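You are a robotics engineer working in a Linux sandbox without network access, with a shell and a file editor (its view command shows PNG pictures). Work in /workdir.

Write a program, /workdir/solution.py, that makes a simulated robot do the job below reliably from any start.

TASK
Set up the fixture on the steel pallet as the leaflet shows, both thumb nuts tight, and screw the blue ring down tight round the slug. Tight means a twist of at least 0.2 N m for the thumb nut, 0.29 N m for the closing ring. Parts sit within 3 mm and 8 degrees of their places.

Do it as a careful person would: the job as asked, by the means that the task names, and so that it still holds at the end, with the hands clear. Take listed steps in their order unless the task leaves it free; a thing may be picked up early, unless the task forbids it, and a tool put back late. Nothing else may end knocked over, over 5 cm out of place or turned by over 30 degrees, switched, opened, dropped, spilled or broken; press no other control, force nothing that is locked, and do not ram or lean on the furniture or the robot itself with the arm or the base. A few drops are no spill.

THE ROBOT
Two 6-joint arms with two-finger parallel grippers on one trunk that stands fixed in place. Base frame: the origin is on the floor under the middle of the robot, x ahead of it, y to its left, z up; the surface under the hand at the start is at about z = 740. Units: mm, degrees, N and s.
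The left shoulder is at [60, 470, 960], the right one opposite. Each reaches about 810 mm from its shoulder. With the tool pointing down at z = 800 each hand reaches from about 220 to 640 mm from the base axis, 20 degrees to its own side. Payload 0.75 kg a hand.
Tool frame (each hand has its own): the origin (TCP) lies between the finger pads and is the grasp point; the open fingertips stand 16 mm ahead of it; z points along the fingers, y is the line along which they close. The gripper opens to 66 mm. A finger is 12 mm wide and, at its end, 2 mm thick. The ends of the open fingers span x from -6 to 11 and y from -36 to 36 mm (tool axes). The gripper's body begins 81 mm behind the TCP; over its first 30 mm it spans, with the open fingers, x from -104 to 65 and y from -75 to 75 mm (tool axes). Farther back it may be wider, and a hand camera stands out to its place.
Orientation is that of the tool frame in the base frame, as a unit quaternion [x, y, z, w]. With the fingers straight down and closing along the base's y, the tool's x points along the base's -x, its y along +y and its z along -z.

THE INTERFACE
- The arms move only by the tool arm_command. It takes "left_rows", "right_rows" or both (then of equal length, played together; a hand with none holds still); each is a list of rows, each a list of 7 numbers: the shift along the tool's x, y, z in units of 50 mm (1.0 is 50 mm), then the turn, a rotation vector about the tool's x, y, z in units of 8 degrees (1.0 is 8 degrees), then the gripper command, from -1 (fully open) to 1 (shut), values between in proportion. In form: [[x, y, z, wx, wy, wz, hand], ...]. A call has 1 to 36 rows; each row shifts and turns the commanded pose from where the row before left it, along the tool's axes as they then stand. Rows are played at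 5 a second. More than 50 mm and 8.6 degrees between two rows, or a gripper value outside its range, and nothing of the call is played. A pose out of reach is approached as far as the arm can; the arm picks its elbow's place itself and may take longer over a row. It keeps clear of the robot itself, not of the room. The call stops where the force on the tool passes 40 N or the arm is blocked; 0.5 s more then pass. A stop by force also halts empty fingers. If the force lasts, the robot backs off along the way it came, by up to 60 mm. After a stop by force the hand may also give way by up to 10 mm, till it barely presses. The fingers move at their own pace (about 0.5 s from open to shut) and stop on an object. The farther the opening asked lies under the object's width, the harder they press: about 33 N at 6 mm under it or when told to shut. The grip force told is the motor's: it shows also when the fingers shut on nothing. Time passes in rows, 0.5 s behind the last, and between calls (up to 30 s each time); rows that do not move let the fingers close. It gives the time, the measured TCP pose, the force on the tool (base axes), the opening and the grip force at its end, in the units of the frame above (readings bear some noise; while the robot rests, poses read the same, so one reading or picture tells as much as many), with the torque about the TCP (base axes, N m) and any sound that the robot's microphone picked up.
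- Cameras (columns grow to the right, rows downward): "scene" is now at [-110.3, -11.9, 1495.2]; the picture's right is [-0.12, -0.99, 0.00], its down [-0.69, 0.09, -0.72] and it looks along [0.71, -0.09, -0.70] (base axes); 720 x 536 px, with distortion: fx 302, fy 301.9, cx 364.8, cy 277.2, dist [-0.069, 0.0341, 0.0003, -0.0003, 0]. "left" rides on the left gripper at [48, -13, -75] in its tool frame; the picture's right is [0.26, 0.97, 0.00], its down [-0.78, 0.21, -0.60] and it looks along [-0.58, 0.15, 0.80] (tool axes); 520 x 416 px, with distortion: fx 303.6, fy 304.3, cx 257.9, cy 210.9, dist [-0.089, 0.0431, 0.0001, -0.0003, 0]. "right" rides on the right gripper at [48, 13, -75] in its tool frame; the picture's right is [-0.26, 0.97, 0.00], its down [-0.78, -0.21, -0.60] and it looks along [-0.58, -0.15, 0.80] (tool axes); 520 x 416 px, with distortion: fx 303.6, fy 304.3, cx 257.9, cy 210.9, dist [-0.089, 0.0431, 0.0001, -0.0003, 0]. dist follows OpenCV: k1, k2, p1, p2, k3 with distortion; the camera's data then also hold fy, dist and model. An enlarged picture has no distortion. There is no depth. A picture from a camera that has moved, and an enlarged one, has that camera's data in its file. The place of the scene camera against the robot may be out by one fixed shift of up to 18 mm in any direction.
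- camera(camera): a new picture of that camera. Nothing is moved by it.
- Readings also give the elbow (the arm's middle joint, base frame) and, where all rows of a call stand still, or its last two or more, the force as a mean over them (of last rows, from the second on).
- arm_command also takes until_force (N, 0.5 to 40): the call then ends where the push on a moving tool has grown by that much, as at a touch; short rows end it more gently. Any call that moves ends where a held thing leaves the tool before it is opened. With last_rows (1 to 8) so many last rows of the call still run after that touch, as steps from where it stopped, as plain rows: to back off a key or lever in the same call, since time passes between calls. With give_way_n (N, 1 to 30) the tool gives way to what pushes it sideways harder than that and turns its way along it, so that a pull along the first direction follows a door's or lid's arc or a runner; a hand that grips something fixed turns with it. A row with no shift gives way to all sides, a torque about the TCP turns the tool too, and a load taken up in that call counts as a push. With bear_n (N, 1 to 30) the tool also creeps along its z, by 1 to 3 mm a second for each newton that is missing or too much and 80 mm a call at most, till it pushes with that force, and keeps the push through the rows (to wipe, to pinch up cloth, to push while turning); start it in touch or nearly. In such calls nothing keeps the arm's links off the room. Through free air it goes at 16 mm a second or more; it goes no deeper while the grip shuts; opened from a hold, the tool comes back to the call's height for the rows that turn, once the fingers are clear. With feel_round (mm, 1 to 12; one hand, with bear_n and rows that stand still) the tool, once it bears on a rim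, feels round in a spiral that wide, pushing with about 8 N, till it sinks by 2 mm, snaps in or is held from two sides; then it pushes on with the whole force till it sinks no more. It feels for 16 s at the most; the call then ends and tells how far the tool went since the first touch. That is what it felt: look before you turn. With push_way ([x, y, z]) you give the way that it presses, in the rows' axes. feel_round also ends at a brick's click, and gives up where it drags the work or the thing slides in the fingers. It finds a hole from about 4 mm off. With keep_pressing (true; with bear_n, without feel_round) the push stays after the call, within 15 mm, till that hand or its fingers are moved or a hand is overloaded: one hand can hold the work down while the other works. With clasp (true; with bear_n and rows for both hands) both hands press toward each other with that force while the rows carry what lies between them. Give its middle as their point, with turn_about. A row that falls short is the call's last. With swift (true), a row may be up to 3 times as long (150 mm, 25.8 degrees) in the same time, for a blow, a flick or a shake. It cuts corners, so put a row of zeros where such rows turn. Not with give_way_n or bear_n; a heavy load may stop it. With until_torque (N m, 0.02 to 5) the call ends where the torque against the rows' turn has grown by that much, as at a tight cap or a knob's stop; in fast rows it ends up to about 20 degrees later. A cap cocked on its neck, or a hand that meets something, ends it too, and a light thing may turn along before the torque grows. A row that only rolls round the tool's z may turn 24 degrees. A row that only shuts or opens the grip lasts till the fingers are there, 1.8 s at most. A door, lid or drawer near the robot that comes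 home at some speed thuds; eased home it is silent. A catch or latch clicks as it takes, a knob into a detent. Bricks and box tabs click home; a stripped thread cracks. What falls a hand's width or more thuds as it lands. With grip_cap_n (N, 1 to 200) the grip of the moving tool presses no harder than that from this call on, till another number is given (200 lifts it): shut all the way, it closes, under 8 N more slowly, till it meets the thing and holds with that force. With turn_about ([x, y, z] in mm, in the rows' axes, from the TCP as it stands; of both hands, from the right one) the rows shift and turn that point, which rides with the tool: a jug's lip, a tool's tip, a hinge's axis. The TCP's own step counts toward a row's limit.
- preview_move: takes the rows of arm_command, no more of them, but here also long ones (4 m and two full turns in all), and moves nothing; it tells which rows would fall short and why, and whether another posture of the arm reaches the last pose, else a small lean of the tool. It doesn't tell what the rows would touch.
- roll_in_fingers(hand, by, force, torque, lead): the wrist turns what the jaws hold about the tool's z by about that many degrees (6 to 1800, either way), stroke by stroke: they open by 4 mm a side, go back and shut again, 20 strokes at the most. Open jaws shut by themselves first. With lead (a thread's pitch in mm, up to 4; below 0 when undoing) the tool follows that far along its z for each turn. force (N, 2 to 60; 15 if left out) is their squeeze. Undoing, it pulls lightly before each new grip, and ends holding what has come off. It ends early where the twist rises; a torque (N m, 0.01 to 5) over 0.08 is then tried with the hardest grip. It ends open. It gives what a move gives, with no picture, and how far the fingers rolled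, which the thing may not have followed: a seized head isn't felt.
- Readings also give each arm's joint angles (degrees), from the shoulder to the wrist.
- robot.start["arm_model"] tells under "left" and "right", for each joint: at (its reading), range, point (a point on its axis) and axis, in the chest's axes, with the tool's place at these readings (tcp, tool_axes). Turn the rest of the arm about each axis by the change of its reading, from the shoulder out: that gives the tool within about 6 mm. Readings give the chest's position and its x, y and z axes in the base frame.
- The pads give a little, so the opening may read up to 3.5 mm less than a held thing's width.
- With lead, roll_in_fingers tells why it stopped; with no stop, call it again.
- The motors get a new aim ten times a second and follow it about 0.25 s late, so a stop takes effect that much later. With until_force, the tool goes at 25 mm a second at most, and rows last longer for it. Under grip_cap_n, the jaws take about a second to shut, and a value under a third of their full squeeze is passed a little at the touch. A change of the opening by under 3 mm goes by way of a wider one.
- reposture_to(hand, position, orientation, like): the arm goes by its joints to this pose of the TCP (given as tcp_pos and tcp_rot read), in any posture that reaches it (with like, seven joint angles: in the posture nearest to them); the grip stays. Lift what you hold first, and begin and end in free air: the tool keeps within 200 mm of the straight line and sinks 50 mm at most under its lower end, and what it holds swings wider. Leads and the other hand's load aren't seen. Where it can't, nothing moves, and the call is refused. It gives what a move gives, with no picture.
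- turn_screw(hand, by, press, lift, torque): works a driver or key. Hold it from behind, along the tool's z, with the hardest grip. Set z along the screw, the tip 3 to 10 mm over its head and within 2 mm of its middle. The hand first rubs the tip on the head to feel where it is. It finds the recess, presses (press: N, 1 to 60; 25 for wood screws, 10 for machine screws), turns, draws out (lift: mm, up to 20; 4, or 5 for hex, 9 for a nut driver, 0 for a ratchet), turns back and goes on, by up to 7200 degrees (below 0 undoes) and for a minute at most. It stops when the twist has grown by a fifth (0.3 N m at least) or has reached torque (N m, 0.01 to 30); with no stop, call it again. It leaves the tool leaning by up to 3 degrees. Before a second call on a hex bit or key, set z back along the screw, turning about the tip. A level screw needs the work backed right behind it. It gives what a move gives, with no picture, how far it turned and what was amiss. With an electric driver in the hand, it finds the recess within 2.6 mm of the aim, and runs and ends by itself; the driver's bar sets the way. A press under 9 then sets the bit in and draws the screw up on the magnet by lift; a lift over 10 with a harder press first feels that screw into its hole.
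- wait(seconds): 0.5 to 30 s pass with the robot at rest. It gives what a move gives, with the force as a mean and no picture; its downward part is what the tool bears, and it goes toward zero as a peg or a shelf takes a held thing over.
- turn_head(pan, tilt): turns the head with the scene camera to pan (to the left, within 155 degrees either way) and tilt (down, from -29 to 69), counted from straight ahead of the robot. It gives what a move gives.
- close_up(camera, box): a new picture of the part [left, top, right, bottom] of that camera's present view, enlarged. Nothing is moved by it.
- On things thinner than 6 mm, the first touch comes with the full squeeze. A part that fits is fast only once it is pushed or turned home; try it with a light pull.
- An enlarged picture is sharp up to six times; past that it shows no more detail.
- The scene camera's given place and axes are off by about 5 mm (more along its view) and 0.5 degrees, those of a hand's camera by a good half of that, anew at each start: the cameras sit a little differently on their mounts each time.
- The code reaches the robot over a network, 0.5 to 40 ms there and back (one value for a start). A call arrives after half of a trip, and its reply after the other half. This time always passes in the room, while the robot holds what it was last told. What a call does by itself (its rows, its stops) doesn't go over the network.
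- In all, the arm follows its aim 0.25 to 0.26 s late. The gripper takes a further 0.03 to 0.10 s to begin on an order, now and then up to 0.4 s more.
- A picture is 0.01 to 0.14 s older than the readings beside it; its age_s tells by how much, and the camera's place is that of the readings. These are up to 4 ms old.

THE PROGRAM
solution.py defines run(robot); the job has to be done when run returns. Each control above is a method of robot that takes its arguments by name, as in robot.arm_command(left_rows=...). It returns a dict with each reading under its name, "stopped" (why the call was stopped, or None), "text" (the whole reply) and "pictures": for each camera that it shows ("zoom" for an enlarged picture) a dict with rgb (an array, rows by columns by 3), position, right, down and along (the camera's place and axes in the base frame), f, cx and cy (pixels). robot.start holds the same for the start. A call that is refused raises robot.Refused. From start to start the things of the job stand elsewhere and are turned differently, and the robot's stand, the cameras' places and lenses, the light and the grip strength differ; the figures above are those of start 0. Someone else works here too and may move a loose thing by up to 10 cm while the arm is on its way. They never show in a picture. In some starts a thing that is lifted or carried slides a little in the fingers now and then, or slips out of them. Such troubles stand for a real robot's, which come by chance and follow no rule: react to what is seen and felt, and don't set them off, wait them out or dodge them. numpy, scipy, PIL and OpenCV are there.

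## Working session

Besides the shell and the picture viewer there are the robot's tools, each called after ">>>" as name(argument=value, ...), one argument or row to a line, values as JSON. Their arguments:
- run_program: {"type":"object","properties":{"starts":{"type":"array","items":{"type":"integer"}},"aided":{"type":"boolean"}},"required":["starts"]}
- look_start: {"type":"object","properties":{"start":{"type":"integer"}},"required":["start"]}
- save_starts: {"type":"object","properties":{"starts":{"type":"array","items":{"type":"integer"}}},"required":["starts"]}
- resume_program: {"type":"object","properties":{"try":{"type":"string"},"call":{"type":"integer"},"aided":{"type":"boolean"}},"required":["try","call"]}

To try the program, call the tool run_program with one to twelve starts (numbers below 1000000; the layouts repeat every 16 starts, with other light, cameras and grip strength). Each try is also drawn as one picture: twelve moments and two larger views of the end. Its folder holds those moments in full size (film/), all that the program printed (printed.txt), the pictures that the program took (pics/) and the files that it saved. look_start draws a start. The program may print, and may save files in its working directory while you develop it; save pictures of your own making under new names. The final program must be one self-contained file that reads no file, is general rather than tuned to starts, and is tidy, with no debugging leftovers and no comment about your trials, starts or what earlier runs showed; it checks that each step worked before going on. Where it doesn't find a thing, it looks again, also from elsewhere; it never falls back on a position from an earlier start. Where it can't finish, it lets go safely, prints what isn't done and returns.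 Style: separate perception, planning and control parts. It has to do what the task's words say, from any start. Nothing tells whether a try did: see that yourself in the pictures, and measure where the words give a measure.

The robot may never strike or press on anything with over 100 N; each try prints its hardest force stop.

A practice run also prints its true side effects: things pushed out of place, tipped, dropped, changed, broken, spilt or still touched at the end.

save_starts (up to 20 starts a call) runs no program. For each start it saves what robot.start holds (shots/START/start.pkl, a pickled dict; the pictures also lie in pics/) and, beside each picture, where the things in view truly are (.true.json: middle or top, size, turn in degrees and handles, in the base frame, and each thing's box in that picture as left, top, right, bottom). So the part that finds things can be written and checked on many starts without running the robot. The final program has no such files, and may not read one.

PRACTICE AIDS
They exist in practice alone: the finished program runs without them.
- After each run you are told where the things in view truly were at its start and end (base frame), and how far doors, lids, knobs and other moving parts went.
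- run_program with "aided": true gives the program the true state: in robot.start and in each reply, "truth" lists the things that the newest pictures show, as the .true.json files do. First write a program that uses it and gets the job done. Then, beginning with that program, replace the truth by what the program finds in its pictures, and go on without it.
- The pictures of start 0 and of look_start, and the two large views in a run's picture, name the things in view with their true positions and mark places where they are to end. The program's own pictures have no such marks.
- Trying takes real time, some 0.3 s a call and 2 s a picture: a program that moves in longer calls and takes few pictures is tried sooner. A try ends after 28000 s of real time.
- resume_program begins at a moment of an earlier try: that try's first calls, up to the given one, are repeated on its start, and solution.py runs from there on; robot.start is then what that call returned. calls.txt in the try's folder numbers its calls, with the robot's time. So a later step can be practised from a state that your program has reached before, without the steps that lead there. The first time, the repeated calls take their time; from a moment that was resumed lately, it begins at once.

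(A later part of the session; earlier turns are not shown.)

```bash
cd /workdir; cat src/i_job.py
```

```text
# =====================================================================================
# THE JOB
# =====================================================================================

class Handler:
    """Picks parts up and puts them down."""

    def __init__(self, world):
        self.world, self.planner = world, Planner(world)

    def park(self, arm):
        """Takes a hand out to its own side, clear of the other hand and of the scene camera's view."""
        side = np.sign(arm.chain.shoulder[1])
        goal = shift(330, side * 470, 1030) @ DOWNWARD
        if gap(arm.pose, goal)[0] > 30:
            if self.world.terrain is None:
                arm.follow(list(arm.q + np.outer(eased(10), arm.calibration.solve(goal) - arm.q)))
            else:
                self.travel(arm, goal)

    def make_way(self, arm):
        for other in self.world.link.arms:
            if other is not arm:
                self.park(other)

    def travel(self, arm, goal):
        path = self.planner.route(arm, goal)
        if path is None:
            raise Setback('there is no free path')
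        self.check(arm, arm.follow(path) if path else None)
        if gap(arm.pose, goal)[0] > 40:
            raise Setback('the hand does not get where it should')

    def check(self, arm, stopped=None):
        """Makes sure that a move ran to its end and that the load is still in the fingers."""
        if arm.load and arm.width < arm.grip_width - 4:
            self.world.bodies.remove(arm.load)
            kind, arm.load = arm.load.kind, None
            raise Setback(f'the {kind} slipped out of the fingers')
        if stopped:
            raise Setback(f'the arm was stopped: {stopped}')

    def carry_out(self, part, plan):
        """Makes a planned move, unless a close look shows that it needs a new plan."""
        arm, seat = plan.arm, plan.seat
        spin = inverse(seat.pose) @ plan.end if seat else None
        if not self.approach(part, plan):
            return self.lift(arm, 45)
        self.pick(arm, part, plan.grasp)
        if plan.slides:
            return self.slide(arm, plan)
        self.lift_off(arm)
        if seat:
            self.enter(arm, seat, spin)
            self.sink(arm, seat, spin)
            self.release(arm)
            self.gauge(arm, seat, part, 1.0 if seat.height(part) < seat.rest + 1.2 else 2.5)
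        else:
            self.set_down(arm, plan.end)

    # ---- picking

    def approach(self, part, plan):
        """Brings the open fingers round a part, looking twice; tells whether the plan still fits."""
        arm, grasp = plan.arm, plan.grasp

        def tool(back):
            return part.pose @ grasp.pose @ shift(-back * Z)

        def fits():
            self.world.confirm(arm, part)
            distance, angle = gap(plan.start, part.pose)
            return (distance < 30 and angle < 20 and self.planner.reaches(arm, tool(0))
                    and self.planner.room(tool(0), grasp.opening, part) > -Planner.SQUEEZE - 2)

        part.pose, arm.opening = plan.start, grasp.opening
        self.make_way(arm)
        self.travel(arm, tool(Planner.APPROACH))
        if not fits():
            return False
        above = tool(0.6 * Planner.APPROACH)
        self.check(arm, arm.follow(arm.line(above, 12) + arm.line(tool(3), 8, above)))
        return fits()

    def pick(self, arm, part, grasp):
        arm.trim(part.pose @ grasp.pose, 10 * Z, spread((0.9, 0.9, 1.3), 1.5), np.eye(3), 4)
        arm.set_opening(0, grip_cap_n=200)
        if abs(arm.width + arm.PAD_GIVE - grasp.width) > 3:
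            arm.set_opening(grasp.opening)
            self.world.refute(part)
            raise Setback(f'the fingers did not close on the {part.kind} as they should')
        self.take(arm, part, inverse(grasp.pose))

    @staticmethod
    def take(arm, part, planned):
        """Notes a part as held: closing has centred it between the pads and laid it along them."""
        offset = twist_to(planned, inverse(arm.pose) @ part.pose)
        offset[1] = offset[3] = offset[5] = 0
        arm.load, arm.hold, arm.grip_width = part, screw(offset, planned[:3, 3]) @ planned, arm.width
        part.sigma = spread((1.2, 0.4, 1.2), (1.0, 3.0, 1.5))
        arm.carry_load()
        arm.friction.loosen(0.5)
        arm.calibration.loosen(0.02)

    def lift_off(self, arm):
        """Makes sure that the arm can raise a plate before it carries it anywhere."""
        part, start = arm.load, arm.pose[2, 3]
        if part.kind in PLATES:
            for _ in range(2):
                self.lift(arm, 20)
                self.check(arm)
                if arm.pose[2, 3] > start + 5:
                    return
            self.release(arm)
            raise Setback(f'the {part.kind} is too heavy for the arm there')

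    def release(self, arm):
        """Lets go of the load where it is and draws the fingers back."""
        part = arm.load
        arm.relax()
        arm.load = None
        self.world.put(part, 1.5)
        arm.set_opening(arm.grip_width + 9)
        arm.friction.loosen(0.5)
        self.check(arm, arm.move(arm.pose @ shift(-32 * Z), 10))
        return part

    def withdraw(self, arm):
        """Frees a hand from whatever it was doing, and leaves its load on the board."""
        if not arm.load and arm.opening == 0:
            arm.set_opening(arm.width + 9)
        self.lift(arm, 45)
        if arm.load:
            end = self.planner.refuge(arm)
            if end is None:
                raise Setback(f'there is no place for the {arm.load.kind}')
            self.set_down(arm, end)

    def lift(self, arm, height):
        """Raises a hand that is low, drawing it toward the shoulder as far as its reach demands."""
        pose = arm.pose
        if pose[2, 3] < BOARD_Z + 170:
            goal = shift(height * (Z if arm.load else unit(Z - pose[:3, 2]))) @ pose
            shortfall = max(0.0, 3 - arm.chain.slack(arm.calibration.bare(goal)))
            arm.move(shift(-shortfall * unit(arm.chain.wrist(goal))) @ goal, 10)

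    def lower_and_open(self, arm):
        """Lets go of the load on whatever lies under it."""
        drop = arm.load.skin[:, 2].min() - BENCH_Z
        arm.push(arm.line(shift(-drop * Z) @ arm.pose, 5), until_force=12)
        self.release(arm)

    # ---- placing

    def sight(self, arm, point):
        """Measures the held part against the things below it."""
        sighting = self.world.look(arm, point, overhead=True)
        self.check(arm)
        return sighting

    def sight_seat(self, arm, seat, spin):
        """Measures the held part against the fixture; tells whether both are seen well, and the part is steady."""
        part, hold, former = arm.load, arm.hold, arm.calibration.doubted()
        sighting = self.sight(arm, part.pose[:3, 3])
        if sighting.turn_over(part):
            raise Setback(f'{seat.name} is upside down in the fingers')
        if not self.planner.reaches(arm, seat.pose @ spin @ inverse(arm.hold)):
            raise Setback(f'{seat.name} has turned too far in the fingers')
        if sighting.quality(self.world.fixture) < 0.58:
            arm.calibration = former
            arm.carry_load()
            return False
        distance, angle = gap(hold, arm.hold)
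        return distance < 2.5 and angle < 4

    def line_up(self, arm, pose, gap_mm, tolerance, tries):
        """Brings the held part over a pose, on the arc along which the shoulder would lower it there."""
        arc = arm.chain.jacobian(arm.q)[:3, 1]
        arc = arc / arc[2]
        return arm.trim(shift(gap_mm * arc) @ pose @ inverse(arm.hold), arm.hold[:3, 3], tolerance, np.c_[X, Y, arc], tries)

    def set_down(self, arm, end):
        """Rests the held part on the board."""
        part = arm.load
        self.travel(arm, shift(18 * Z) @ end @ inverse(arm.hold))
        hold = arm.hold
        self.sight(arm, part.middle)
        if part.kind in PLATES:  # the board levels a plate that sags between the fingers
            arm.hold = shift(carry(arm.hold @ inverse(hold), 9 * Z) - 9 * Z) @ hold
            arm.carry_load()
        end = shift(Z * (BOARD_Z - part.at(end).skin[:, 2].min())) @ end
        arm.move(shift(6 * Z) @ end @ inverse(arm.hold), 8)
        self.line_up(arm, end, 5, spread(2.5, 1.5), 2)
        arm.push(arm.line(shift(-3 * Z) @ end @ inverse(arm.hold), 3))
        self.check(arm)
        self.release(arm)
        part.pose = shift((part.pose - end)[:3, 3] * (1, 1, 0)) @ settled(part, end)
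        self.world.put(part, 2.0)

    def slide(self, arm, plan):
        """Draws the held part along the ground."""
        self.check(arm, arm.move(shift(1.5 * Z) @ plan.end @ inverse(plan.start) @ arm.pose, 5))
        part = self.release(arm)
        part.pose = shift((part.pose - plan.end)[:3, 3] * (1, 1, 0)) @ plan.end

    def enter(self, arm, seat, spin):
        """Starts the held part into its guide; spin is the turn that it is to have in its seat."""
        part = arm.load

        def tool(height):
            return shift(height * Z) @ seat.pose @ spin @ inverse(arm.hold)

        self.travel(arm, tool(seat.hover))
        for _ in range(3):
            if self.sight_seat(arm, seat, spin):
                break
            self.check(arm, arm.move(tool(seat.hover + 4), 7))
        else:
            raise Setback(f'{seat.name} and its seat are not seen well')
        for _ in range(6):
            self.check(arm, arm.move(tool(seat.entry + 4.5), 7))
            if not self.sight_seat(arm, seat, spin):
                continue
            yaw = 0.4 if part.kind in PLATES else 1.5
            miss = self.line_up(arm, shift(seat.entry * Z) @ seat.pose @ spin, 3.2, spread((0.45, 0.45, 1.5), (1.0, 1.0, yaw)), 8)
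            if miss > 3:
                continue
            start = seat.height(part)  # dev
            dip = arm.dip(seat.height(part) - seat.entry + 1.5)
            stopped = arm.push([(arm.q + dip) / 2, dip, dip] + arm.line(tool(seat.entry - 6.5), 2.5, arm.calibration.pose(dip)))
            if not stopped and seat.height(part) > seat.entry - 4 and arm.force[2] < 6:
                stopped = arm.push(arm.line(tool(seat.entry - 9), 3))
            say('   enter', part.kind, f'miss {miss:.1f} from {start - seat.entry:.1f} to {seat.height(part) - seat.entry:.1f}', twist_to(seat.pose, part.pose)[:2], arm.force)
            self.check(arm, stopped)
            if seat.height(part) < seat.entry - 4:
                return
            arm.relax()
            arm.move(tool(seat.entry + 9), 7)
        raise Setback(f'{seat.name} does not go in')

    def sink(self, arm, seat, spin):
        """Lowers a started part till it rests."""
        part = arm.load
        for beyond in (2, 5, 8):
            goal = shift((seat.rest - beyond) * Z) @ seat.pose @ spin
            stopped = arm.push(arm.line(goal @ inverse(arm.hold), 5), until_force=14)
            say('   sink', part.kind, f'{seat.height(part):.1f}', twist_to(seat.pose, part.pose)[:2], arm.force)
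            self.check(arm)
            if seat.height(part) < seat.rest + (12 if stopped else 1.2):
                return

    def gauge(self, arm, seat, part, doubt=2.5):
        """Measures how high a part that was let go sits in its guide, where it is known within the doubt."""
        part.sigma = spread((0.5, 0.5, doubt), 1.5)
        sighting = self.world.look(arm, part.middle, overhead=True, suspect=part)
        if sighting.share(part) < 0.68 or abs(seat.height(part) - seat.rest) > 2:
            upright = swing(part.axis, Z, part.middle) @ part.pose
            lowest = shift(seat.pose[:3, 3] - upright[:3, 3]) @ upright
            sighting.seek(part, [shift(height * Z) @ lowest for height in np.arange(0, seat.entry + 3, 3.5)])
        if part.kind == 'nut' and part.loose:
            sighting.turn_over(part)
        if sighting.share(part) < 0.4:
            self.world.bodies.remove(part)
            raise Setback(f'{seat.name} is not where it was put')
        say('   gauge', f'{seat.height(part):.1f}', twist_to(seat.pose, part.pose)[:2], f'{angle_between(part.axis, Z):.1f}', f'{sighting.share(part):.2f}')
        return seat.height(part)


class Turner:
    """Screws a nut or the ring down: stroke by stroke with a light grip, then tight with the full one."""

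    STROKE_GRIPS = dict(nut=25, ring=15)
    RESISTANCE, WRIST_STIFFNESS = 0.13, 0.09
    WRIST_FRICTION, ARM_FRICTION = 0.045, 0.1

    def __init__(self, handler, seat):
        self.handler, self.seat, self.part = handler, seat, seat.part
        self.arm, self.grasp, poses = handler.planner.strokes(self.part)
        if self.arm is None:
            raise Setback(f'no hand can turn {seat.name}')
        self.sweep = 5.0 * (len(poses) - 1)
        self.opening = min(self.grasp.width + 10, Arm.FULL_OPENING)
        self.first = inverse(self.part.pose) @ shift(2 * Z) @ poses[0] @ self.grasp.pose
        self.friction = self.ARM_FRICTION if self.grasp.lean else self.WRIST_FRICTION
        self.wanted = 1.5 * seat.twist + self.friction

    def screw_down(self):
        """Gives the twist that the part bore in the end."""
        say('SCREW', self.seat.name, self.arm.side, self.grasp.lean, self.sweep)
        handler, arm, twists = self.handler, self.arm, []
        handler.make_way(arm)
        arm.opening = self.opening
        handler.travel(arm, self.part.pose @ self.first @ shift(-30 * Z))
        self.height()
        handler.check(arm, arm.move(self.part.pose @ self.first, 8))
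        height = self.height()
        free = height > 0.6
        for _ in range(6):
            if free:
                self.run_down()
            twist = self.tighten()
            height, free = self.height(), twist < self.RESISTANCE and not twists
            if not free:
                twists.append(twist)
            if len(twists) == 3 or twist > 1.3 * self.seat.twist:
                break
        if twists and height > 3.2:
            self.back_off()
            raise Setback(f'{self.seat.name} jams before it is down')
        handler.check(arm, arm.move(arm.pose @ shift(-32 * Z), 10))
        if not twists:
            raise Setback(f'{self.seat.name} does not get tight')
        return max(twists)

    def height(self):
        return self.handler.gauge(self.arm, self.seat, self.part)

    def grip(self, force):
        """Closes the fingers round the part where a stroke begins."""
        arm = self.arm
        arm.trim(self.part.pose @ self.first, 10 * Z, spread((0.8, 0.8, 1.8), (1.0, 1.0, 5)), np.eye(3), 4)
        arm.set_opening(0, grip_cap_n=force)
        if abs(arm.width + arm.PAD_GIVE - self.grasp.width) > 3:
            raise Setback(f'the fingers did not close on {self.seat.name} as they should')

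    def swing_back(self):
        """Opens the fingers and turns them back to where a stroke begins; gives the angle."""
        arm = self.arm
        arm.set_opening(self.opening, grip_cap_n=200)
        first = self.part.pose @ self.first
        angle = (bearing(first[:3, 1]) - bearing(arm.pose[:3, 1]) + 20) % 360 - 20
        sunk = first[2, 3] - arm.pose[2, 3]
        self.handler.check(arm, arm.follow(self.arc(-angle, -sunk if sunk > 3 else 0.0)))
        return angle

    def arc(self, angle, press=0.0):
        """The joints' path that takes the hand clockwise round the part, leaning on it by so many mm."""
        arm = self.arm
        if self.grasp.lean == 0:
            return [arm.dip(press) + np.eye(6)[5] * share * angle for share in eased(abs(angle) / 22)]
        return [arm.calibration.solve(shift(-press * Z) @ turn(Z, -share * angle, self.part.middle) @ arm.pose)
                for share in eased(abs(angle) / 6)]

    def run_down(self):
        """Turns the part till it resists."""
        arm, unseen = self.arm, 0.0
        for _ in range(int(3300 / self.sweep) + 1):
            self.grip(self.STROKE_GRIPS[self.part.kind])
            resists = arm.push(self.arc(self.sweep, 1.5), until_torque=self.RESISTANCE)
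            strayed = norm((carry(arm.pose, 10 * Z) - self.part.middle)[:2]) > 4
            say('   stroke', f'{arm.q[5]:.0f}', arm.pose[:3, 3] - self.part.pose[:3, 3], arm.force, f'{arm.twist:.2f}', bool(resists), 'strayed' * int(strayed))
            unseen += self.swing_back()
            if resists or strayed or unseen > 500:
                unseen = 0.0
                if self.height() < 0.3 or resists:
                    return
        raise Setback(f'{self.seat.name} does not run down')

    def tighten(self):
        """Turns on in small steps; gives the highest twist that lasted for two readings.

        Where the fingers slip early, a quick turn follows, in which they hold more.
        """
        arm = self.arm
        self.grip(200)
        lead, pose, angle, twists = arm.aim - arm.q, arm.pose, 0.0, [0.0, 0.0]
        while angle < min(42, self.sweep) and min(twists[-2:]) < self.wanted:
            angle += np.clip((self.wanted - arm.twist) / self.WRIST_STIFFNESS, 0.8, 3.0)
            aim = arm.calibration.solve(turn(Z, -angle, self.part.middle) @ pose) + lead
            self.handler.check(arm, arm.command([arm.aim + np.eye(6)[5] * (aim - arm.aim) if self.grasp.lean == 0 else aim]))
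            twists.append(arm.twist)
            say(f'      tighten {angle:.1f} {arm.twist:.2f}', arm.force)
        borne = float(np.convolve(twists, (0.5, 0.5)).max()) - self.friction
        if borne < 1.25 * self.seat.twist and self.sweep > 90:
            arm.push(self.arc(40), until_torque=self.wanted)
            say('   quick', arm.link.reading['stopped'], arm.pose[:3, 3] - self.part.pose[:3, 3], arm.force)
        self.swing_back()
        return borne

    def back_off(self):
        """Undoes the part by one stroke."""
        self.arm.follow(self.arc(self.sweep))
        self.arm.set_opening(0, grip_cap_n=200)
        self.arm.push(self.arc(-self.sweep, 1.5), until_torque=2 * self.wanted)


class Job:
    """The steps of the leaflet, each checked before the next begins."""

    HEAD_POSES = ((3, 52, 1.0), (3, 48, 1.4), (20, 50, 1.4), (-15, 50, 1.4))
    LOOKOUTS = ((400, 230, -90), (330, 120, 0), (380, 150, 80))
    STEPS_PER_GROUP = 22

    def __init__(self, robot):
        self.link = Link(robot)
        self.world = World(self.link)
        self.handler = Handler(self.world)
        self.groups = []

    def work(self):
        self.begin()
        for seats in self.groups:
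            self.complete(seats)

    def begin(self):
        for arm in self.link.arms:
            self.world.calibrate_camera(arm)
            self.handler.park(arm)
        for head_pose in self.HEAD_POSES:
            view = self.world.find_kit(*head_pose)
            if view:
                self.groups = make_seats(self.world.pallet)
                return self.world.survey(view)
        raise Setback('the pallet is nowhere to be seen')

    def complete(self, seats):
        """Fills a group of seats, taking stock after each setback."""
        trouble = None
        for _ in range(self.STEPS_PER_GROUP):
            try:
                if trouble:
                    self.recover(seats)
                trouble = None
                self.step(seats)
            except Setback as setback:
                print(f'Trying again, because {setback}.')
                say('SETBACK', setback)
                trouble = setback
            if all(seat.finished for seat in seats) and not trouble:
                return
        raise Setback(trouble or f'{seats[0].name} does not get to its place')

    def step(self, seats):
        for seat in seats:
            if seat.part and not seat.finished:
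                seat.borne = Turner(self.handler, seat).screw_down()
                say('BORNE', seat.name, seat.borne)
                print(f'{seat.name.capitalize()} bears a twist of {seat.borne:.2f} N m.')
                return
        empty = [seat for seat in seats if not seat.part]
        if empty:
            self.advance(empty)
            self.note_seated(seats)

    def loose(self, kind):
        return [body for body in self.world.bodies if body.loose and body.kind == kind]

    def note_seated(self, seats):
        for seat in seats:
            if seat.part not in self.world.bodies:
                seat.part = next((part for part in self.loose(seat.kind) if seat.holds(part)), None)
                if seat.part:
                    seat.part.loose, seat.part.sigma = False, spread(0.2, 0.3)

    def advance(self, seats):
        """Brings one part to one of the empty seats, or a step nearer to it."""
        handler, kind = self.handler, seats[0].kind
        if not self.loose(kind):
            self.search(kind)
        stuck = [part for part in self.loose(kind) if any(seat.guides(part) for seat in seats)]
        plans = [(handler.planner.transfer(part, seats), part) for part in stuck or self.loose(kind)]
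        plan, part = min(plans, key=lambda entry: entry[0].cost)
        if plan.arm is None:
            self.world.refute(part)
            raise Setback(f'no hand can take the {kind}')
        say('PLAN', kind, plan.arm.side, f'cost {plan.cost:.2f} lean {plan.grasp.lean} depth {plan.grasp.depth} seat {bool(plan.seat)}', part.middle, plan.start[:3, 2], plan.end[:3, 3], plan.end[:3, 2])
        try:
            handler.carry_out(part, plan)
        except Setback:
            handler.planner.shunned.append((plan.arm, (plan.end if plan.arm.load else plan.start) @ plan.grasp.pose))
            raise

    def clear_hands(self):
        for arm in self.link.arms:
            self.handler.withdraw(arm)
        for arm in self.link.arms:
            self.handler.park(arm)

    def recover(self, seats):
        """Frees the hands and looks at the whole bench again."""
        self.clear_hands()
        self.world.survey(self.world.mosaic(), seats)
        self.note_seated(seats)

    def search(self, kind):
        """Looks for a part that the survey missed: farther round, then from the hands."""
        self.clear_hands()
        self.world.survey(self.world.mosaic(4, 3, 1.4))
        for arm, (x, y, yaw) in itertools.product(self.link.arms, self.LOOKOUTS):
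            if not self.loose(kind):
                side = np.sign(arm.chain.shoulder[1])
                self.handler.make_way(arm)
                arm.opening = arm.FULL_OPENING
                self.handler.travel(arm, shift(x, side * y, BOARD_Z + 165) @ turn(Z, side * yaw) @ DOWNWARD)
                self.world.scan(arm)
        if not self.loose(kind):
            self.world.refuted.clear()
            raise Setback(f'the {kind} is nowhere to be seen')

    def stand_down(self):
        """Lets go of everything and takes the hands away from the work."""
        for arm in self.link.arms:
            for action in (self.handler.withdraw, lambda arm: arm.load and self.handler.lower_and_open(arm), self.handler.park):
                try:
                    action(arm)
                except Setback as setback:
                    print(f'While clearing the {arm.side} hand, {setback}.')

    def undone(self):
        seats = [seat for group in self.groups for seat in group]
        return [seat.fault for seat in seats if seat.fault] if seats else ['nothing is in place']


def run(robot):
    job = Job(robot)
    try:
        job.work()
    except Exception as trouble:  # whatever went wrong, the hands must let go
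        say(__import__('traceback').format_exc())
        print(f'Giving up, because {trouble}.')
    job.stand_down()
    undone = job.undone()
    print('Not done: ' + '; '.join(undone) + '.' if undone else 'The fixture is set up, and both nuts and the ring are tight.')
```

```bash
cd /workdir; cat src/b_models.py; cat dev/t56.py; cat dev/t54.py; cat dev/t55.py
```

```text
# The kit. A part's origin is the middle of its foot and its z points up; a jaw's origin lies
# on the axis of its bore, with its back toward y.
BENCH_Z, BOARD_THICKNESS = 740.0, 18.0
BOARD_Z = BENCH_Z + BOARD_THICKNESS
BOARD_SIZE = np.array([539.0, 299.0])
PALLET_TOP, STUD_TOP, STUD_X, PIN_X = 22.0, 69.2, 62.0, 38.0
RISER_TOP, FLANGE_TOP, BOSS_TOP = 14.0, 12.0, 36.0
PIN_DEPTH, BORE_DEPTH, RING_Z, JAW_RADIUS = 16.0, 24.0, 60.0, 18.1
HEIGHT = dict(pin=40.0, slug=58.0, nut=17.0, ring=30.0, jaw=38.0, riser=RISER_TOP, chuck=BOSS_TOP)
ROUND_KINDS, PLATES = ('pin', 'slug', 'nut', 'ring'), ('riser', 'chuck')
UP, DOWN, OUT, IN = (0, 1), (0, -1), (1, 0), (-1, 0)


def drill(shape, z, holes, face=UP):
    for (x, radius), sign in itertools.product(holes, (-1, 1)):
        shape.circle(radius, z, face, face, centre=(sign * x, 0), weight=1.5)


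def make_pallet():
    shape = Shape()
    shape.slab(169.8, 99.8, 0, PALLET_TOP - 0.3)
    drill(shape, PALLET_TOP, [(PIN_X, 5.25)])
    for x in (-STUD_X, STUD_X):
        shape.tube(4.0, PALLET_TOP, STUD_TOP, centre=(x, 0), bevel=1.0)
        shape.barrel(3.85, PALLET_TOP + 1, STUD_TOP - 2, (x, 0), 0.6)
        shape.circle(3.0, STUD_TOP, UP, (1, 1), (x, 0), 0.6)
    return shape


def make_plate(thickness):
    shape = Shape()
    shape.slab(149.7, 55.8, 0.2, thickness - 0.1)
    for z, face in ((thickness - 0.1, UP), (0.2, DOWN)):
        drill(shape, z, [(PIN_X, 5.43), (STUD_X, 4.78)], face)
    return shape


def make_chuck():
    shape = make_plate(FLANGE_TOP)
    shape.tube(23.0, FLANGE_TOP, BOSS_TOP, 18.5, bevel=1.3)
    shape.barrel(23.0, FLANGE_TOP + 8, BOSS_TOP - 2, weight=0.5)
    shape.circle(21.85, BOSS_TOP, UP, (1, 1), weight=0.8)
    shape.circle(19.65, BOSS_TOP, UP, (-1, 1), weight=0.6)
    shape.circle(18.45, BOSS_TOP - 1.2, IN, (-1, 1), weight=0.8)
    shape.circle(22.7, FLANGE_TOP, UP, OUT, weight=0.5, hollow=1)
    return shape


def make_rod(radius, length, chamfer, depth):
    shape = Shape()
    shape.tube(radius, 0, length, bevel=chamfer + 0.2)
    shape.skin = np.vstack([shape.skin, np.outer(np.arange(6, length - 4, 7), Z)])
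    shape.barrel(radius, depth, length - depth, weight=0.7)
    for end, face, sign in ((length, UP, 1), (0, DOWN, -1)):
        shape.circle(radius - chamfer, end, face, (1, sign))
        shape.circle(radius, end - sign * depth, OUT, (1, sign), weight=0.7)
    return shape


def make_nut():
    shape = Shape()
    shape.tube(13.0, 5.0, 17.0, 4.3, bevel=1.0)
    shape.tube(8.0, 0.0, 7.0, 4.3, bevel=1.0)
    shape.barrel(12.9, 6.0, 15.5)
    shape.barrel(8.0, 0.5, 4.5, weight=0.5)
    shape.circle(12.25, 17.0, UP, (1, 1))
    shape.circle(12.9, 5.7, DOWN, OUT)
    shape.circle(7.95, 0.4, DOWN, OUT, weight=0.7)
    for end, face, sign in ((17.0, UP, 1), (0.0, DOWN, -1)):
        shape.circle(5.04, end, face, (-1, sign))
        shape.circle(4.3, end - sign * 0.9, (-1, sign), (-1, sign), weight=0.7)
    return shape


def make_ring():
    shape = Shape()
    shape.tube(29.0, 0.0, 26.0, 23.3, bevel=1.3)
    shape.tube(27.0, 24.0, 30.0, 14.1, bevel=1.3)
    shape.barrel(29.0, 2.0, 24.0)
    shape.circle(25.85, 30.0, UP, (1, 1))
    shape.circle(14.8, 30.0, UP, (-1, 1))
    shape.circle(14.1, 29.0, IN, (-1, 1), weight=0.6)
    shape.circle(28.5, 0.5, OUT, DOWN)
    shape.circle(24.0, 0.0, DOWN, DOWN)
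    return shape


def make_jaw():
    outer, inner, cut, top = JAW_RADIUS, 13.0, 2.0, HEIGHT['jaw']
    shape = Shape()
    shape.tube(outer, 0, top, inner, bevel=0.8, cut=cut)
    shape.barrel(outer, 1, top - 1, half_angle=83)
    for end, face, sign, bore in ((top, UP, 1, 14.55), (0.0, DOWN, -1, inner)):
        shape.circle(outer, end - sign * 0.7, OUT, (1, sign), half_angle=83)
        shape.circle(outer - 0.75, end, face, (1, sign), half_angle=83, weight=0.3)
        shape.circle(bore, end, face, (-1, max(sign, 0)), half_angle=81)
    shape.circle(inner, top - 1.5, IN, (-1, 1), half_angle=81, weight=0.7)
    for sign in (-1, 1):
        far, near = (sign * np.sqrt(radius ** 2 - cut ** 2) for radius in (outer, inner))
        shape.line((far, cut, 1), (far, cut, top - 1), -Y, sign * X, step=2)
        shape.line((near, cut, 1), (near, cut, top - 2), -Y, -sign * X, 0.4, step=2)
        shape.line((near, cut, 0), (far - 0.7 * sign, cut, 0), -Y, -Z, step=1.5)
        shape.line((near + 1.5 * sign, cut, top), (far - 0.7 * sign, cut, top), -Y, Z, step=1.5)
    return shape


def make_board():
    shape = Shape()
    shape.slab(*BOARD_SIZE, -BOARD_THICKNESS, -0.5, 0.3, step=10)
    shape.deck = 0.0
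    return shape


def make_holder():
    shape = Shape()
    shape.slab(79.8, 27.8, 0, 19.8)
    drill(shape, 19.8, [(23.0, 5.5)])
    return shape


def make_finger(side):
    """One finger in the tool's frame when the gripper is shut."""
    def section(z):
        back = 16.0 - z
        wide, inner, outer = 5.05 + 0.308 * back, 0.065 * back, 0.3 + 0.262 * back
        return [np.array([2.55 + a * (wide - c), side * b, z])
                for a in (1, -1) for b, c in ((inner, 0), (outer, 0.06 * back))]

    shape, tip, waist = Shape(), section(16.0), section(-24.0)
    shape.hull(tip + section(-40.0), bevel=1.0, step=3)
    shape.hull(section(-36.0) + [(x, side * y, z) for x in (-22, 27) for y in (7.5, 30) for z in (-50, -81)], step=8)
    shape.line(tip[0], waist[0], -side * Y, unit((1, 0, 0.3)), step=1.5)
    shape.line(tip[2], waist[2], -side * Y, unit((-1, 0, 0.3)), step=1.5)
    shape.line(tip[1], waist[1], unit((0, side, 0.3)), unit((1, 0, 0.3)), step=1.5)
    shape.line(tip[0], tip[2], -side * Y, Z, 2.0, step=1.0)
    return shape


def make_palm():
    """The gripper's body with its cameras."""
    shape = Shape()
    shape.box((-28, -92, -125), (40, 92, -81), 12)
    shape.box((-110, -30, -175), (30, 30, -102), 12)
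    shape.box((46, -30, -105), (70, 30, -68), 8)
    return shape


def trunk_distance(points):
    """How far points are from the robot's platform and the pedestals of its arms."""
    x, y, z = points.T
    return np.minimum(np.maximum(x - 180, z - 842), np.maximum(np.hypot(x - 60, np.abs(y) - 470) - 130, z - 1000))


SHAPES = dict(pallet=make_pallet(), riser=make_plate(RISER_TOP), chuck=make_chuck(), nut=make_nut(),
              pin=make_rod(5.0, 40.0, 1.25, 1.4), slug=make_rod(12.5, 58.0, 1.4, 1.7), ring=make_ring(),
              jaw=make_jaw(), board=make_board(), holder=make_holder(), palm=make_palm())
FINGERS = {side: make_finger(side) for side in (-1, 1)}
# round parts rolled against something -> planner coverage.  t56.py N S..
import os; os.environ['OPENBLAS_NUM_THREADS']='1'
from t21 import *
R=dict(pin=5,slug=12.5,nut=13,ring=29)
N=int(sys.argv[1])
for s in map(int,sys.argv[2:]):
    job=mk(s); w=job.world; P=job.handler.planner; rnd=np.random.default_rng(s)
    for seats in job.groups:
        kind=seats[0].kind
        if kind in R:
            part=job.loose(kind)[0]; n=0
            while n<N:
                wall=[w.pallet,w.board,w.board,next(b for b in w.bodies if b.kind=='holder')][rnd.integers(4)]
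                half=(wall.shape.skin.max(0)-wall.shape.skin.min(0))[:2]/2; k=rnd.integers(2); sg=rnd.choice([-1,1])
                p=np.zeros(3); p[k]=sg*(half[k]+60); p[1-k]=rnd.uniform(-1,1)*half[1-k]*0.9; way=np.zeros(3); way[k]=-sg
                p=carry(wall.pose,p); way=wall.pose[:3,:3]@way; p[2]=(BENCH_Z if wall is w.board else BOARD_Z)+R[kind]
                pose=shift(p)@turn(Z,bearing(way)+rnd.choice([90,-90])+rnd.normal(0,3 if kind in('pin','slug') else 12))@turn(Y,90)@shift(-part.shape.middle)
                if p[0]<230: continue
                for d in np.arange(0,70,0.5):
                    part.pose=shift(d*way)@pose
                    if wall.distance(part.skin[part.skin[:,2]>p[2]-R[kind]+1]).min()<0.3: break
                if overlap(part,w.bodies)>1.5 or (wall is not w.board and rest_height(part,grounds_among(w.bodies[1:2]))>2): continue
                n+=1; t0=time.time(); pl=P.transfer(part,seats)
                print(s,kind,wall.kind,(part.middle-w.pallet.middle)[:2].round(),part.middle.round(),'->','NONE' if pl.arm is None else f'{pl.cost:.1f} w{pl.grasp.width:.0f}',f'{time.time()-t0:.0f}s',flush=True)
        for seat,part in zip(seats,job.loose(kind)):
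            part.pose=seat.pose; part.loose=False; seat.part=part
        for seat in seats: seat.part=None
from lib import *
v,bs,tr=loadsurvey('037_start174',2); known=[Body(k,p) for k,p,l in bs]
for b,(k,p,l) in zip(known,bs): b.loose=l
known=[b for b in known if not (b.kind=='nut' and b.loose)]
F=Finder(v,known[1]); F.focus_on('nut',known)
def info(b):
    sh,vis=agreement([v],b,known)
    return f'share {sh:.2f} col {F.colour_share(b,known):.2f} credit {F.credit(b,known):.2f} spill {F.spill(b):.2f} {b.middle} {b.axis} tilt {angle_between(b.axis,Z):.0f}'
print(F.spots('nut'))
for level in range(3):
    G=F.guesses('nut',level,known); R=[F.refine(g,level,known) for g in G]
    for g,(s,b) in zip(G,R): print(level,f'{s:.2f}',info(b),'from',f'{angle_between(g.axis,Z):.0f}')
print([t for t in tr if t['name']=='thumb nut'][-2:])
best=(0,)
for yaw in range(0,360,15):
    b=Body('nut',shift(547.5,415,753)@turn(Z,yaw)@turn(Y,90)@shift(0,0,-8.5))
    s,b=F.refine(b,2,known)
    if s>0.35: print('true',yaw,f'{s:.2f}',info(b))
    best=max(best,(s,b),key=lambda e:e[0])
b=best[1]; c=v.project(b.middle)[0].astype(int); K=6
im=draw(v,[b],known,k=1)
sub=View(dict(rgb=v.rgb[c[1]-60:c[1]+60,c[0]-60:c[0]+60],f=v.f,cx=v.centre[0]-c[0]+60,cy=v.centre[1]-c[1]+60,right=v.pose[:3,0],down=v.pose[:3,1],along=v.pose[:3,2],position=v.eye))
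col=cv2.resize((F.colour[c[1]-60:c[1]+60,c[0]-60:c[0]+60]*255).astype(np.uint8),None,fx=K,fy=K)
cv2.imwrite('/workdir/v/a.png',np.hstack([draw(sub,[b],[],k=K),np.dstack([col]*3)]))
# terrain pictures: t55.py RUN:n ..
from lib import *
ims=[]
for a in sys.argv[1:]:
    run,n=a.split(':'); v,bs,tr=loadsurvey(run,int(n)); known=[Body(k,p) for k,p,l in bs]
    F=Finder(v,known[1]); T=Terrain(F,known)
    # top view of the picture at z=764, with terrain overlay
    K=4; xy=T.corner+T.CELL/K*np.stack(np.meshgrid(np.arange(192*K),np.arange(192*K),indexing='ij'),-1)
    px=v.project(np.dstack([xy,np.full(xy.shape[:2],764.)]))[0]
    top=v.sample(v.rgb,px)[...,::-1].copy(); H=cv2.resize(T.heights-BENCH_Z,None,fx=K,fy=K,interpolation=cv2.INTER_NEAREST)
    for lv,c in ((5,(0,255,0)),(22,(0,255,255)),(50,(0,0,255))):
        cv2.drawContours(top,cv2.findContours((H>lv).astype(np.uint8),cv2.RETR_LIST,cv2.CHAIN_APPROX_NONE)[0],-1,c,1)
    ims.append(top[::-1,::-1][90:520,:])
cv2.imwrite('/workdir/v/a.png',np.vstack([np.hstack(ims[i:i+2]) for i in range(0,len(ims),2)]))
```

```bash
cd /workdir; cp -r src /tmp/src_037; cat dev/sub.py; sed -n 1,266p src/a_geometry.py | sed -n '95,266p'
```

```text
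def sub(p,a,b,n=1):
    p='/workdir/'+p; s=open(p).read(); assert s.count(a)>=1,(p,a); open(p,'w').write(s.replace(a,b) if n==0 else s.replace(a,b,n))
def cut(p,a,b,new):
    "replace from start of a up to start of b (None: end)"
    p='/workdir/'+p; s=open(p).read(); i=s.index(a); j=len(s) if b is None else s.index(b,i+1); open(p,'w').write(s[:i]+new+s[j:])
def bearing(v):
    return float(np.degrees(np.arctan2(v[1], v[0])))


def heading(angle):
    return np.array([np.cos(np.radians(angle)), np.sin(np.radians(angle)), 0.0])


def wrapped(angle, period=360.0):
    return (angle + period / 2) % period - period / 2


def spread(shift_mm, turn_deg):
    """Standard deviations of a twist, from one or three numbers for each half."""
    return np.concatenate([np.broadcast_to(shift_mm, 3), np.radians(np.broadcast_to(turn_deg, 3))])


class Solid:
    """A convex piece, bounded by planes and perhaps by an upright cylinder, perhaps bored."""

    def __init__(self, normals, offsets, bevel=0.4, centre=(0, 0), outer=None, inner=None):
        self.normals, self.offsets = np.array(normals, float), np.array(offsets, float)
        self.bevel, self.centre, self.outer, self.inner = bevel, np.array(centre, float), outer, inner

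    def distance(self, points):
        """A lower bound of the distance from the piece, below zero inside."""
        result = (points @ self.normals.T - self.offsets).max(-1)
        if self.outer:
            radius = np.linalg.norm(points[..., :2] - self.centre, axis=-1)
            result = np.maximum(result, radius - self.outer)
            if self.inner:
                result = np.maximum(result, self.inner - radius)
        return result

    def _within(self, starts, ways, radius):
        rel = starts[:, :2] - self.centre
        a = np.maximum((ways[:, :2] ** 2).sum(1), 1e-9)
        b = (rel * ways[:, :2]).sum(1)
        root = np.sqrt(np.maximum(b * b - a * ((rel ** 2).sum(1) - radius ** 2), 0))
        return (-b - root) / a, (-b + root) / a

    def blocks(self, starts, eye, grow):
        """Which of the points the piece, grown by so much, hides from the eye."""
        ways = eye - starts
        slope = ways @ self.normals.T
        slope[np.abs(slope) < 1e-9] = 1e-9
        hit = (self.offsets + grow - starts @ self.normals.T) / slope
        enter = np.where(slope < 0, hit, 0).max(1).clip(0)
        leave = np.where(slope > 0, hit, 1).min(1).clip(None, 1)
        if self.outer:
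            first, last = self._within(starts, ways, self.outer + grow)
            enter, leave = np.maximum(enter, first), np.minimum(leave, last)
        length = leave - enter
        if self.inner:
            first, last = self._within(starts, ways, self.inner - grow)
            length = length - (np.minimum(leave, last) - np.maximum(enter, first)).clip(0)
        return length > 1e-6


class Shape:
    """A rigid thing: solids that fill it, points on its skin and edges that cameras see.

    An edge point is a row of place, tangent, the normals of its two faces, a weight and a
    flag for hollow edges, which show only where both faces do.
    """

    def __init__(self):
        self.solids, self.barrels, self.deck = [], [], None
        self.edges = np.zeros((0, 14))
        self.skin = np.zeros((0, 3))

    @property
    def middle(self):
        return (self.skin.min(0) + self.skin.max(0)) / 2

    @property
    def radius(self):
        return norm(self.skin.max(0) - self.skin.min(0)) / 2

    def _add_edges(self, points, tangents, face_a, face_b, weight, hollow):
        columns = [np.broadcast_to(c, points.shape) for c in (points, tangents, face_a, face_b)]
        extra = np.tile([weight, hollow], (len(points), 1))
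        self.edges = np.vstack([self.edges, np.hstack(columns + [extra])])

    def line(self, start, end, face_a, face_b, weight=1.0, step=2.5):
        start, end = np.array(start, float), np.array(end, float)
        count = int(np.clip(round(norm(end - start) / step), 2, 45))
        shares = (np.arange(count)[:, None] + 0.5) / count
        self._add_edges(start + shares * (end - start), unit(end - start), face_a, face_b, weight, 0)

    def circle(self, radius, z, face_a, face_b, centre=(0, 0), weight=1.0, hollow=0, half_angle=180):
        """A level circle or arc; faces are given by their (outward, upward) normals."""
        count = int(np.clip(round(radius * 1.6), 24, 48) * half_angle / 180)
        angles = np.radians(((np.arange(count) + 0.5) / count * 2 - 1) * half_angle + 90)
        out = np.stack([np.cos(angles), np.sin(angles), np.zeros(count)], 1)
        faces = [unit(out * face[0] + Z * face[1]) for face in (face_a, face_b)]
        self._add_edges(out * radius + (*centre, z), np.cross(Z, out), *faces, weight, hollow)

    def barrel(self, radius, low, high, centre=(0, 0), weight=1.0, half_angle=180):
        """A round wall, whose outline depends on where it is seen from."""
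        self.barrels.append((radius, low, high, np.array(centre, float), weight, half_angle))

    def tube(self, outer, low, high, inner=None, centre=(0, 0), bevel=0.4, cut=None):
        """A round solid; with cut, only its part beyond that y."""
        normals, offsets = [Z, -Z], [high, -low]
        if cut is not None:
            normals, offsets = normals + [-Y], offsets + [-cut]
        self.solids.append(Solid(normals, offsets, bevel, centre, outer, inner))
        levels = np.linspace(low, high, int((high - low) / 5) + 2)
        rings = [(outer, z) for z in levels]
        rings += [(r, z) for r in np.arange(inner or 0.1, outer - 2, 5) for z in (low, high)]
        for radius, z in rings:
            angles = np.linspace(0, 2 * np.pi, max(int(radius * 0.4 + 1) * 4, 8), endpoint=False)
            points = np.stack([np.cos(angles), np.sin(angles), 0 * angles], 1) * radius + (*centre, z)
            if cut is not None:
                points[:, 1] = np.maximum(points[:, 1], cut)
            self.skin = np.vstack([self.skin, points])

    def hull(self, corners, bevel=0.4, step=5.0):
        """A convex solid round the given corners."""
        corners = np.array(corners, float)
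        hull = ConvexHull(corners)
        planes = np.unique(hull.equations.round(6), axis=0)
        self.solids.append(Solid(planes[:, :3], -planes[:, 3], bevel))
        skin = [corners]
        for a, b, c in corners[hull.simplices]:
            count = int(max(norm(b - a), norm(c - a), norm(c - b)) / step) + 1
            i, j = np.triu_indices(count + 1)
            skin.append(a + np.outer(i / count, b - a) + np.outer((count - j) / count, c - a))
        skin = np.vstack(skin)
        keep = np.unique(np.round(skin / step), axis=0, return_index=True)[1]
        self.skin = np.vstack([self.skin, corners, skin[keep]])

    def box(self, low, high, step=5.0):
        self.hull(list(itertools.product(*zip(low, high))), step=step)

    def slab(self, length, width, low, high, foot_weight=0.4, step=5.0):
        """A box on the origin with its edges."""
        half = np.array([length / 2, width / 2, 0])
        self.box(-half + Z * low, half + Z * high, step)
        self.deck = high
        for side, along in ((X, Y), (Y, -X), (-X, -Y), (-Y, X)):
            start, end = (side - along) * half, (side + along) * half
            self.line(start + Z * high, end + Z * high, Z, side, step=step * 0.8)
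            self.line(start + Z * low, end + Z * low, -Z, side, foot_weight, step * 0.8)
            self.line(end + Z * low, end + Z * high, side, along, foot_weight, step * 0.8)

    def outline(self, eye):
        """Points, tangents and weights of the edges that face an eye given in the shape's frame."""
        to_eye = unit(eye - self.edges[:, :3])
        sees_a = (to_eye * self.edges[:, 6:9]).sum(1) > 0.05
        sees_b = (to_eye * self.edges[:, 9:12]).sum(1) > 0.05
        shown = self.edges[np.where(self.edges[:, 13] > 0, sees_a & sees_b, sees_a | sees_b)]
        rows = [shown[:, [0, 1, 2, 3, 4, 5, 12]]]
        for radius, low, high, centre, weight, half_angle in self.barrels:
            away = eye[:2] - centre
            if norm(away) < radius * 1.05:
                continue
            count = max(int((high - low) / 2), 3)
            levels = low + (np.arange(count) + 0.5) / count * (high - low)
            for sign in (-1, 1):
                angle = bearing(away) + sign * np.degrees(np.arccos(radius / norm(away)))
                if abs(wrapped(angle - 90)) <= half_angle:
                    x, y = centre + radius * heading(angle)[:2]
                    rows.append([[x, y, z, 0, 0, 1, weight] for z in levels])
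        rows = np.vstack(rows)
        for solid in self.solids:
            rows = rows[~solid.blocks(rows[:, :3], eye, -solid.bevel)]
        return rows[:, :3], rows[:, 3:6], rows[:, 6]

    def distance(self, points):
        return np.min([solid.distance(points) for solid in self.solids], axis=0)
```

```bash
cd /workdir; cat dev/t49.py; cat dev/e13.py; cat dev/t21.py; cat dev/t36.py; cat dev/cmp.py
```

```text
# replay confirm for looks: how much does the part's pose turn about its own axis?  t49.py RUN n..
from lib import *
run=sys.argv[1]
for n in map(int,sys.argv[2:]):
    w,arm,views,over,d=loadlook(run,n)
    part=w.bodies[d['kw']['suspect']]; p0=part.pose
    w.look=lambda *a,**k: Sighting(w,arm,views,over,part)
    try: w.confirm(arm,part)
    except Setback as e: print(e)
    t=twist_to(p0,part.pose)
    print(n,part.kind,gap(p0,part.pose),'spin',np.degrees(t[3:]@p0[:3,2]))

# forced drops, no screwing
TIME_CAP = 1500
_travel = Handler.travel; DROPPED = set(); RND = np.random.default_rng(int(os.getcwd().split('start')[-1]))
def travel(self, arm, goal):
    if arm.load and arm.load.kind not in DROPPED:
        DROPPED.add(arm.load.kind)
        if RND.random() < 0.7:
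            path = self.planner.route(arm, goal); k = max(2, int(len(path) * RND.uniform(0.1, 0.75)))
            aims = arm.lead(path[:k + 2])[0]; rows = arm.rows(aims)[:36]
            for r in rows[-2:]: r[6] = 1 - 2 * min(66, arm.width + 14) / 66
            arm.link.call('arm_command', **{arm.side + '_rows': rows}); arm.aim = aims[-1]
            say('DROP', arm.load.kind, arm.load.middle)
            arm.set_opening(0); self.check(arm)
    return _travel(self, arm, goal)
Handler.travel = travel
Turner.screw_down = lambda self: 1.0
def work(self):
    self.begin()
    for seats in self.groups:
        try: self.complete(seats)
        except Setback as e:
            say('FAILED', e); print('FAILED', e)
            if seats[0].kind not in ('pin', 'nut', 'slug'): raise
            self.clear_hands()
Job.work = work
Job.STEPS_PER_GROUP = 12
from lib import *
class Fake:
    def __init__(s,st): s.start=st
def mk(s):
    st=pickle.load(open(f'/workdir/shots/{s}/start.pkl','rb'))
    job=Job(Fake(st)); w=job.world
    pose,bs=pickle.load(open(f'/tmp/world{s}.pkl','rb')); w.bodies=[Body(k,p) for k,p in bs]; w.pallet,w.board=w.bodies[:2]
    v=stitch(survey_views(s),1500); v.pose=pose
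    for b in w.bodies:
        if b.kind in w.KIT: w.put(b,1.5)
    w.terrain=Terrain(Finder(v,w.board),w.bodies); job.groups=make_seats(w.pallet)
    return job
if __name__=='__main__':
  for s in map(int,sys.argv[1:]):
    job=mk(s); w=job.world; P=job.handler.planner; out=[]; t0=time.time()
    for seats in job.groups:
        for it in range(8):
            empty=[x for x in seats if not x.part]
            if not empty: break
            plan,part=min(((P.transfer(p,empty),p) for p in job.loose(seats[0].kind)),key=lambda e:e[0].cost)
            if plan.arm is None: out.append(f'{part.kind}:NONE{part.middle.round()}'); [setattr(x,'part',1) for x in empty]; break
            ln=lambda p: angle_between((p@plan.grasp.pose)[:3,2],-Z)
            out.append(f'{part.kind}:{plan.arm.side[0]}{plan.cost:.1f}({ln(plan.start):.0f},{ln(plan.end):.0f})'+('>' if plan.seat is None else ''))
            part.pose=plan.end if plan.seat else settled(part,plan.end)
            if plan.end[2,2]<.999: out[-1]+=f't{angle_between(plan.end[:3,2],Z):.0f}'
            if plan.seat is not None:
                x=plan.seat; x.part=part; part.loose=False
                if x.twist:
                    a,g,ps=P.strokes(part); out.append(f'[{a.side[0]}{g.lean}/{len(ps)*5}]' if a else '[NOSTROKE]')
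    print(s,f'{time.time()-t0:.0f}s',' '.join(out),flush=True)
import os; os.environ['OPENBLAS_NUM_THREADS']='1'
from lib import *
TN = {'steel pallet':'pallet','dowel pin':'pin','riser plate':'riser','chuck body':'chuck','soft jaw':'jaw','slim aluminium slug':'slug','thumb nut':'nut','closing ring':'ring'}
# regression of the survey on saved surveys: t36.py part nparts pattern..
files=sorted(sum((glob.glob(f'/workdir/runs/{a}*/survey*_raw.jpg') for a in sys.argv[3:]),[]),key=lambda f:(f.split('/')[-2],int(f.split('survey')[-1].split('_')[0])))
todo=[];last=None
for f in files:
    run=f.split('/')[-2]; n=int(f.split('survey')[-1].split('_')[0])
    tr=pickle.load(open(f.replace('_raw.jpg','.pkl'),'rb'))[4]
    key=(run,sorted({(t['name'],tuple(round(x/6) for x in t['centre'])) for t in tr}))
    if key!=last and tr: todo.append((run,n))
    last=key
for run,n in todo[int(sys.argv[1])::int(sys.argv[2])]:
    v,bs,tr=loadsurvey(run,n); w=World(None); w.bodies=[Body(k,p) for k,p,l in bs if not l and k!='holder']; w.pallet,w.board=w.bodies[:2]
    t0=time.time(); w.survey(v); T=list({(t['name'],tuple(round(x/6) for x in t['centre'])):t for t in tr}.values())
    ps=[t for t in T if t['name']=='steel pallet']
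    if not ps: continue
    off=np.array(ps[-1]['centre'])-w.pallet.middle; out=[]
    for b in w.bodies:
        if b.loose:
            ts=[t for t in T if TN[t['name']]==b.kind]
            if not ts: out.append(f'{b.kind}?{b.seen:.2f}'); continue
            t=min(ts,key=lambda t:norm(t['centre']-b.middle-off)); e=b.middle+off-t['centre']; a=angle_between(b.axis,Z); da=min(abs(a-t['tilt']),abs(180-a-t['tilt']))
            if norm(e)>7 or da>12: out.append(f"{b.kind}{b.seen:.2f}{e.round()}t{a:.0f}/{t['tilt']}@{t['centre']}")
    print(run,n,f'{time.time()-t0:.0f}s',*out,*(['missing',w.missing()] if w.missing() else []),flush=True)
import sys
def load(f): return {tuple(l.split()[:2]):(float(l.split()[2][:-1]),' '.join(l.split()[3:])) for l in open(f) if l[0]=='0'}
a,b=load(sys.argv[1]),load(sys.argv[2]); ks=[k for k in a if k in b]
print(len(ks),'time',sum(a[k][0] for k in ks),sum(b[k][0] for k in ks),'bad',sum(bool(a[k][1]) for k in ks),sum(bool(b[k][1]) for k in ks))
for k in ks:
    if a[k][1] or b[k][1]: print(*k,'|',a[k][1][:110],'=>',b[k][1][:130])
```

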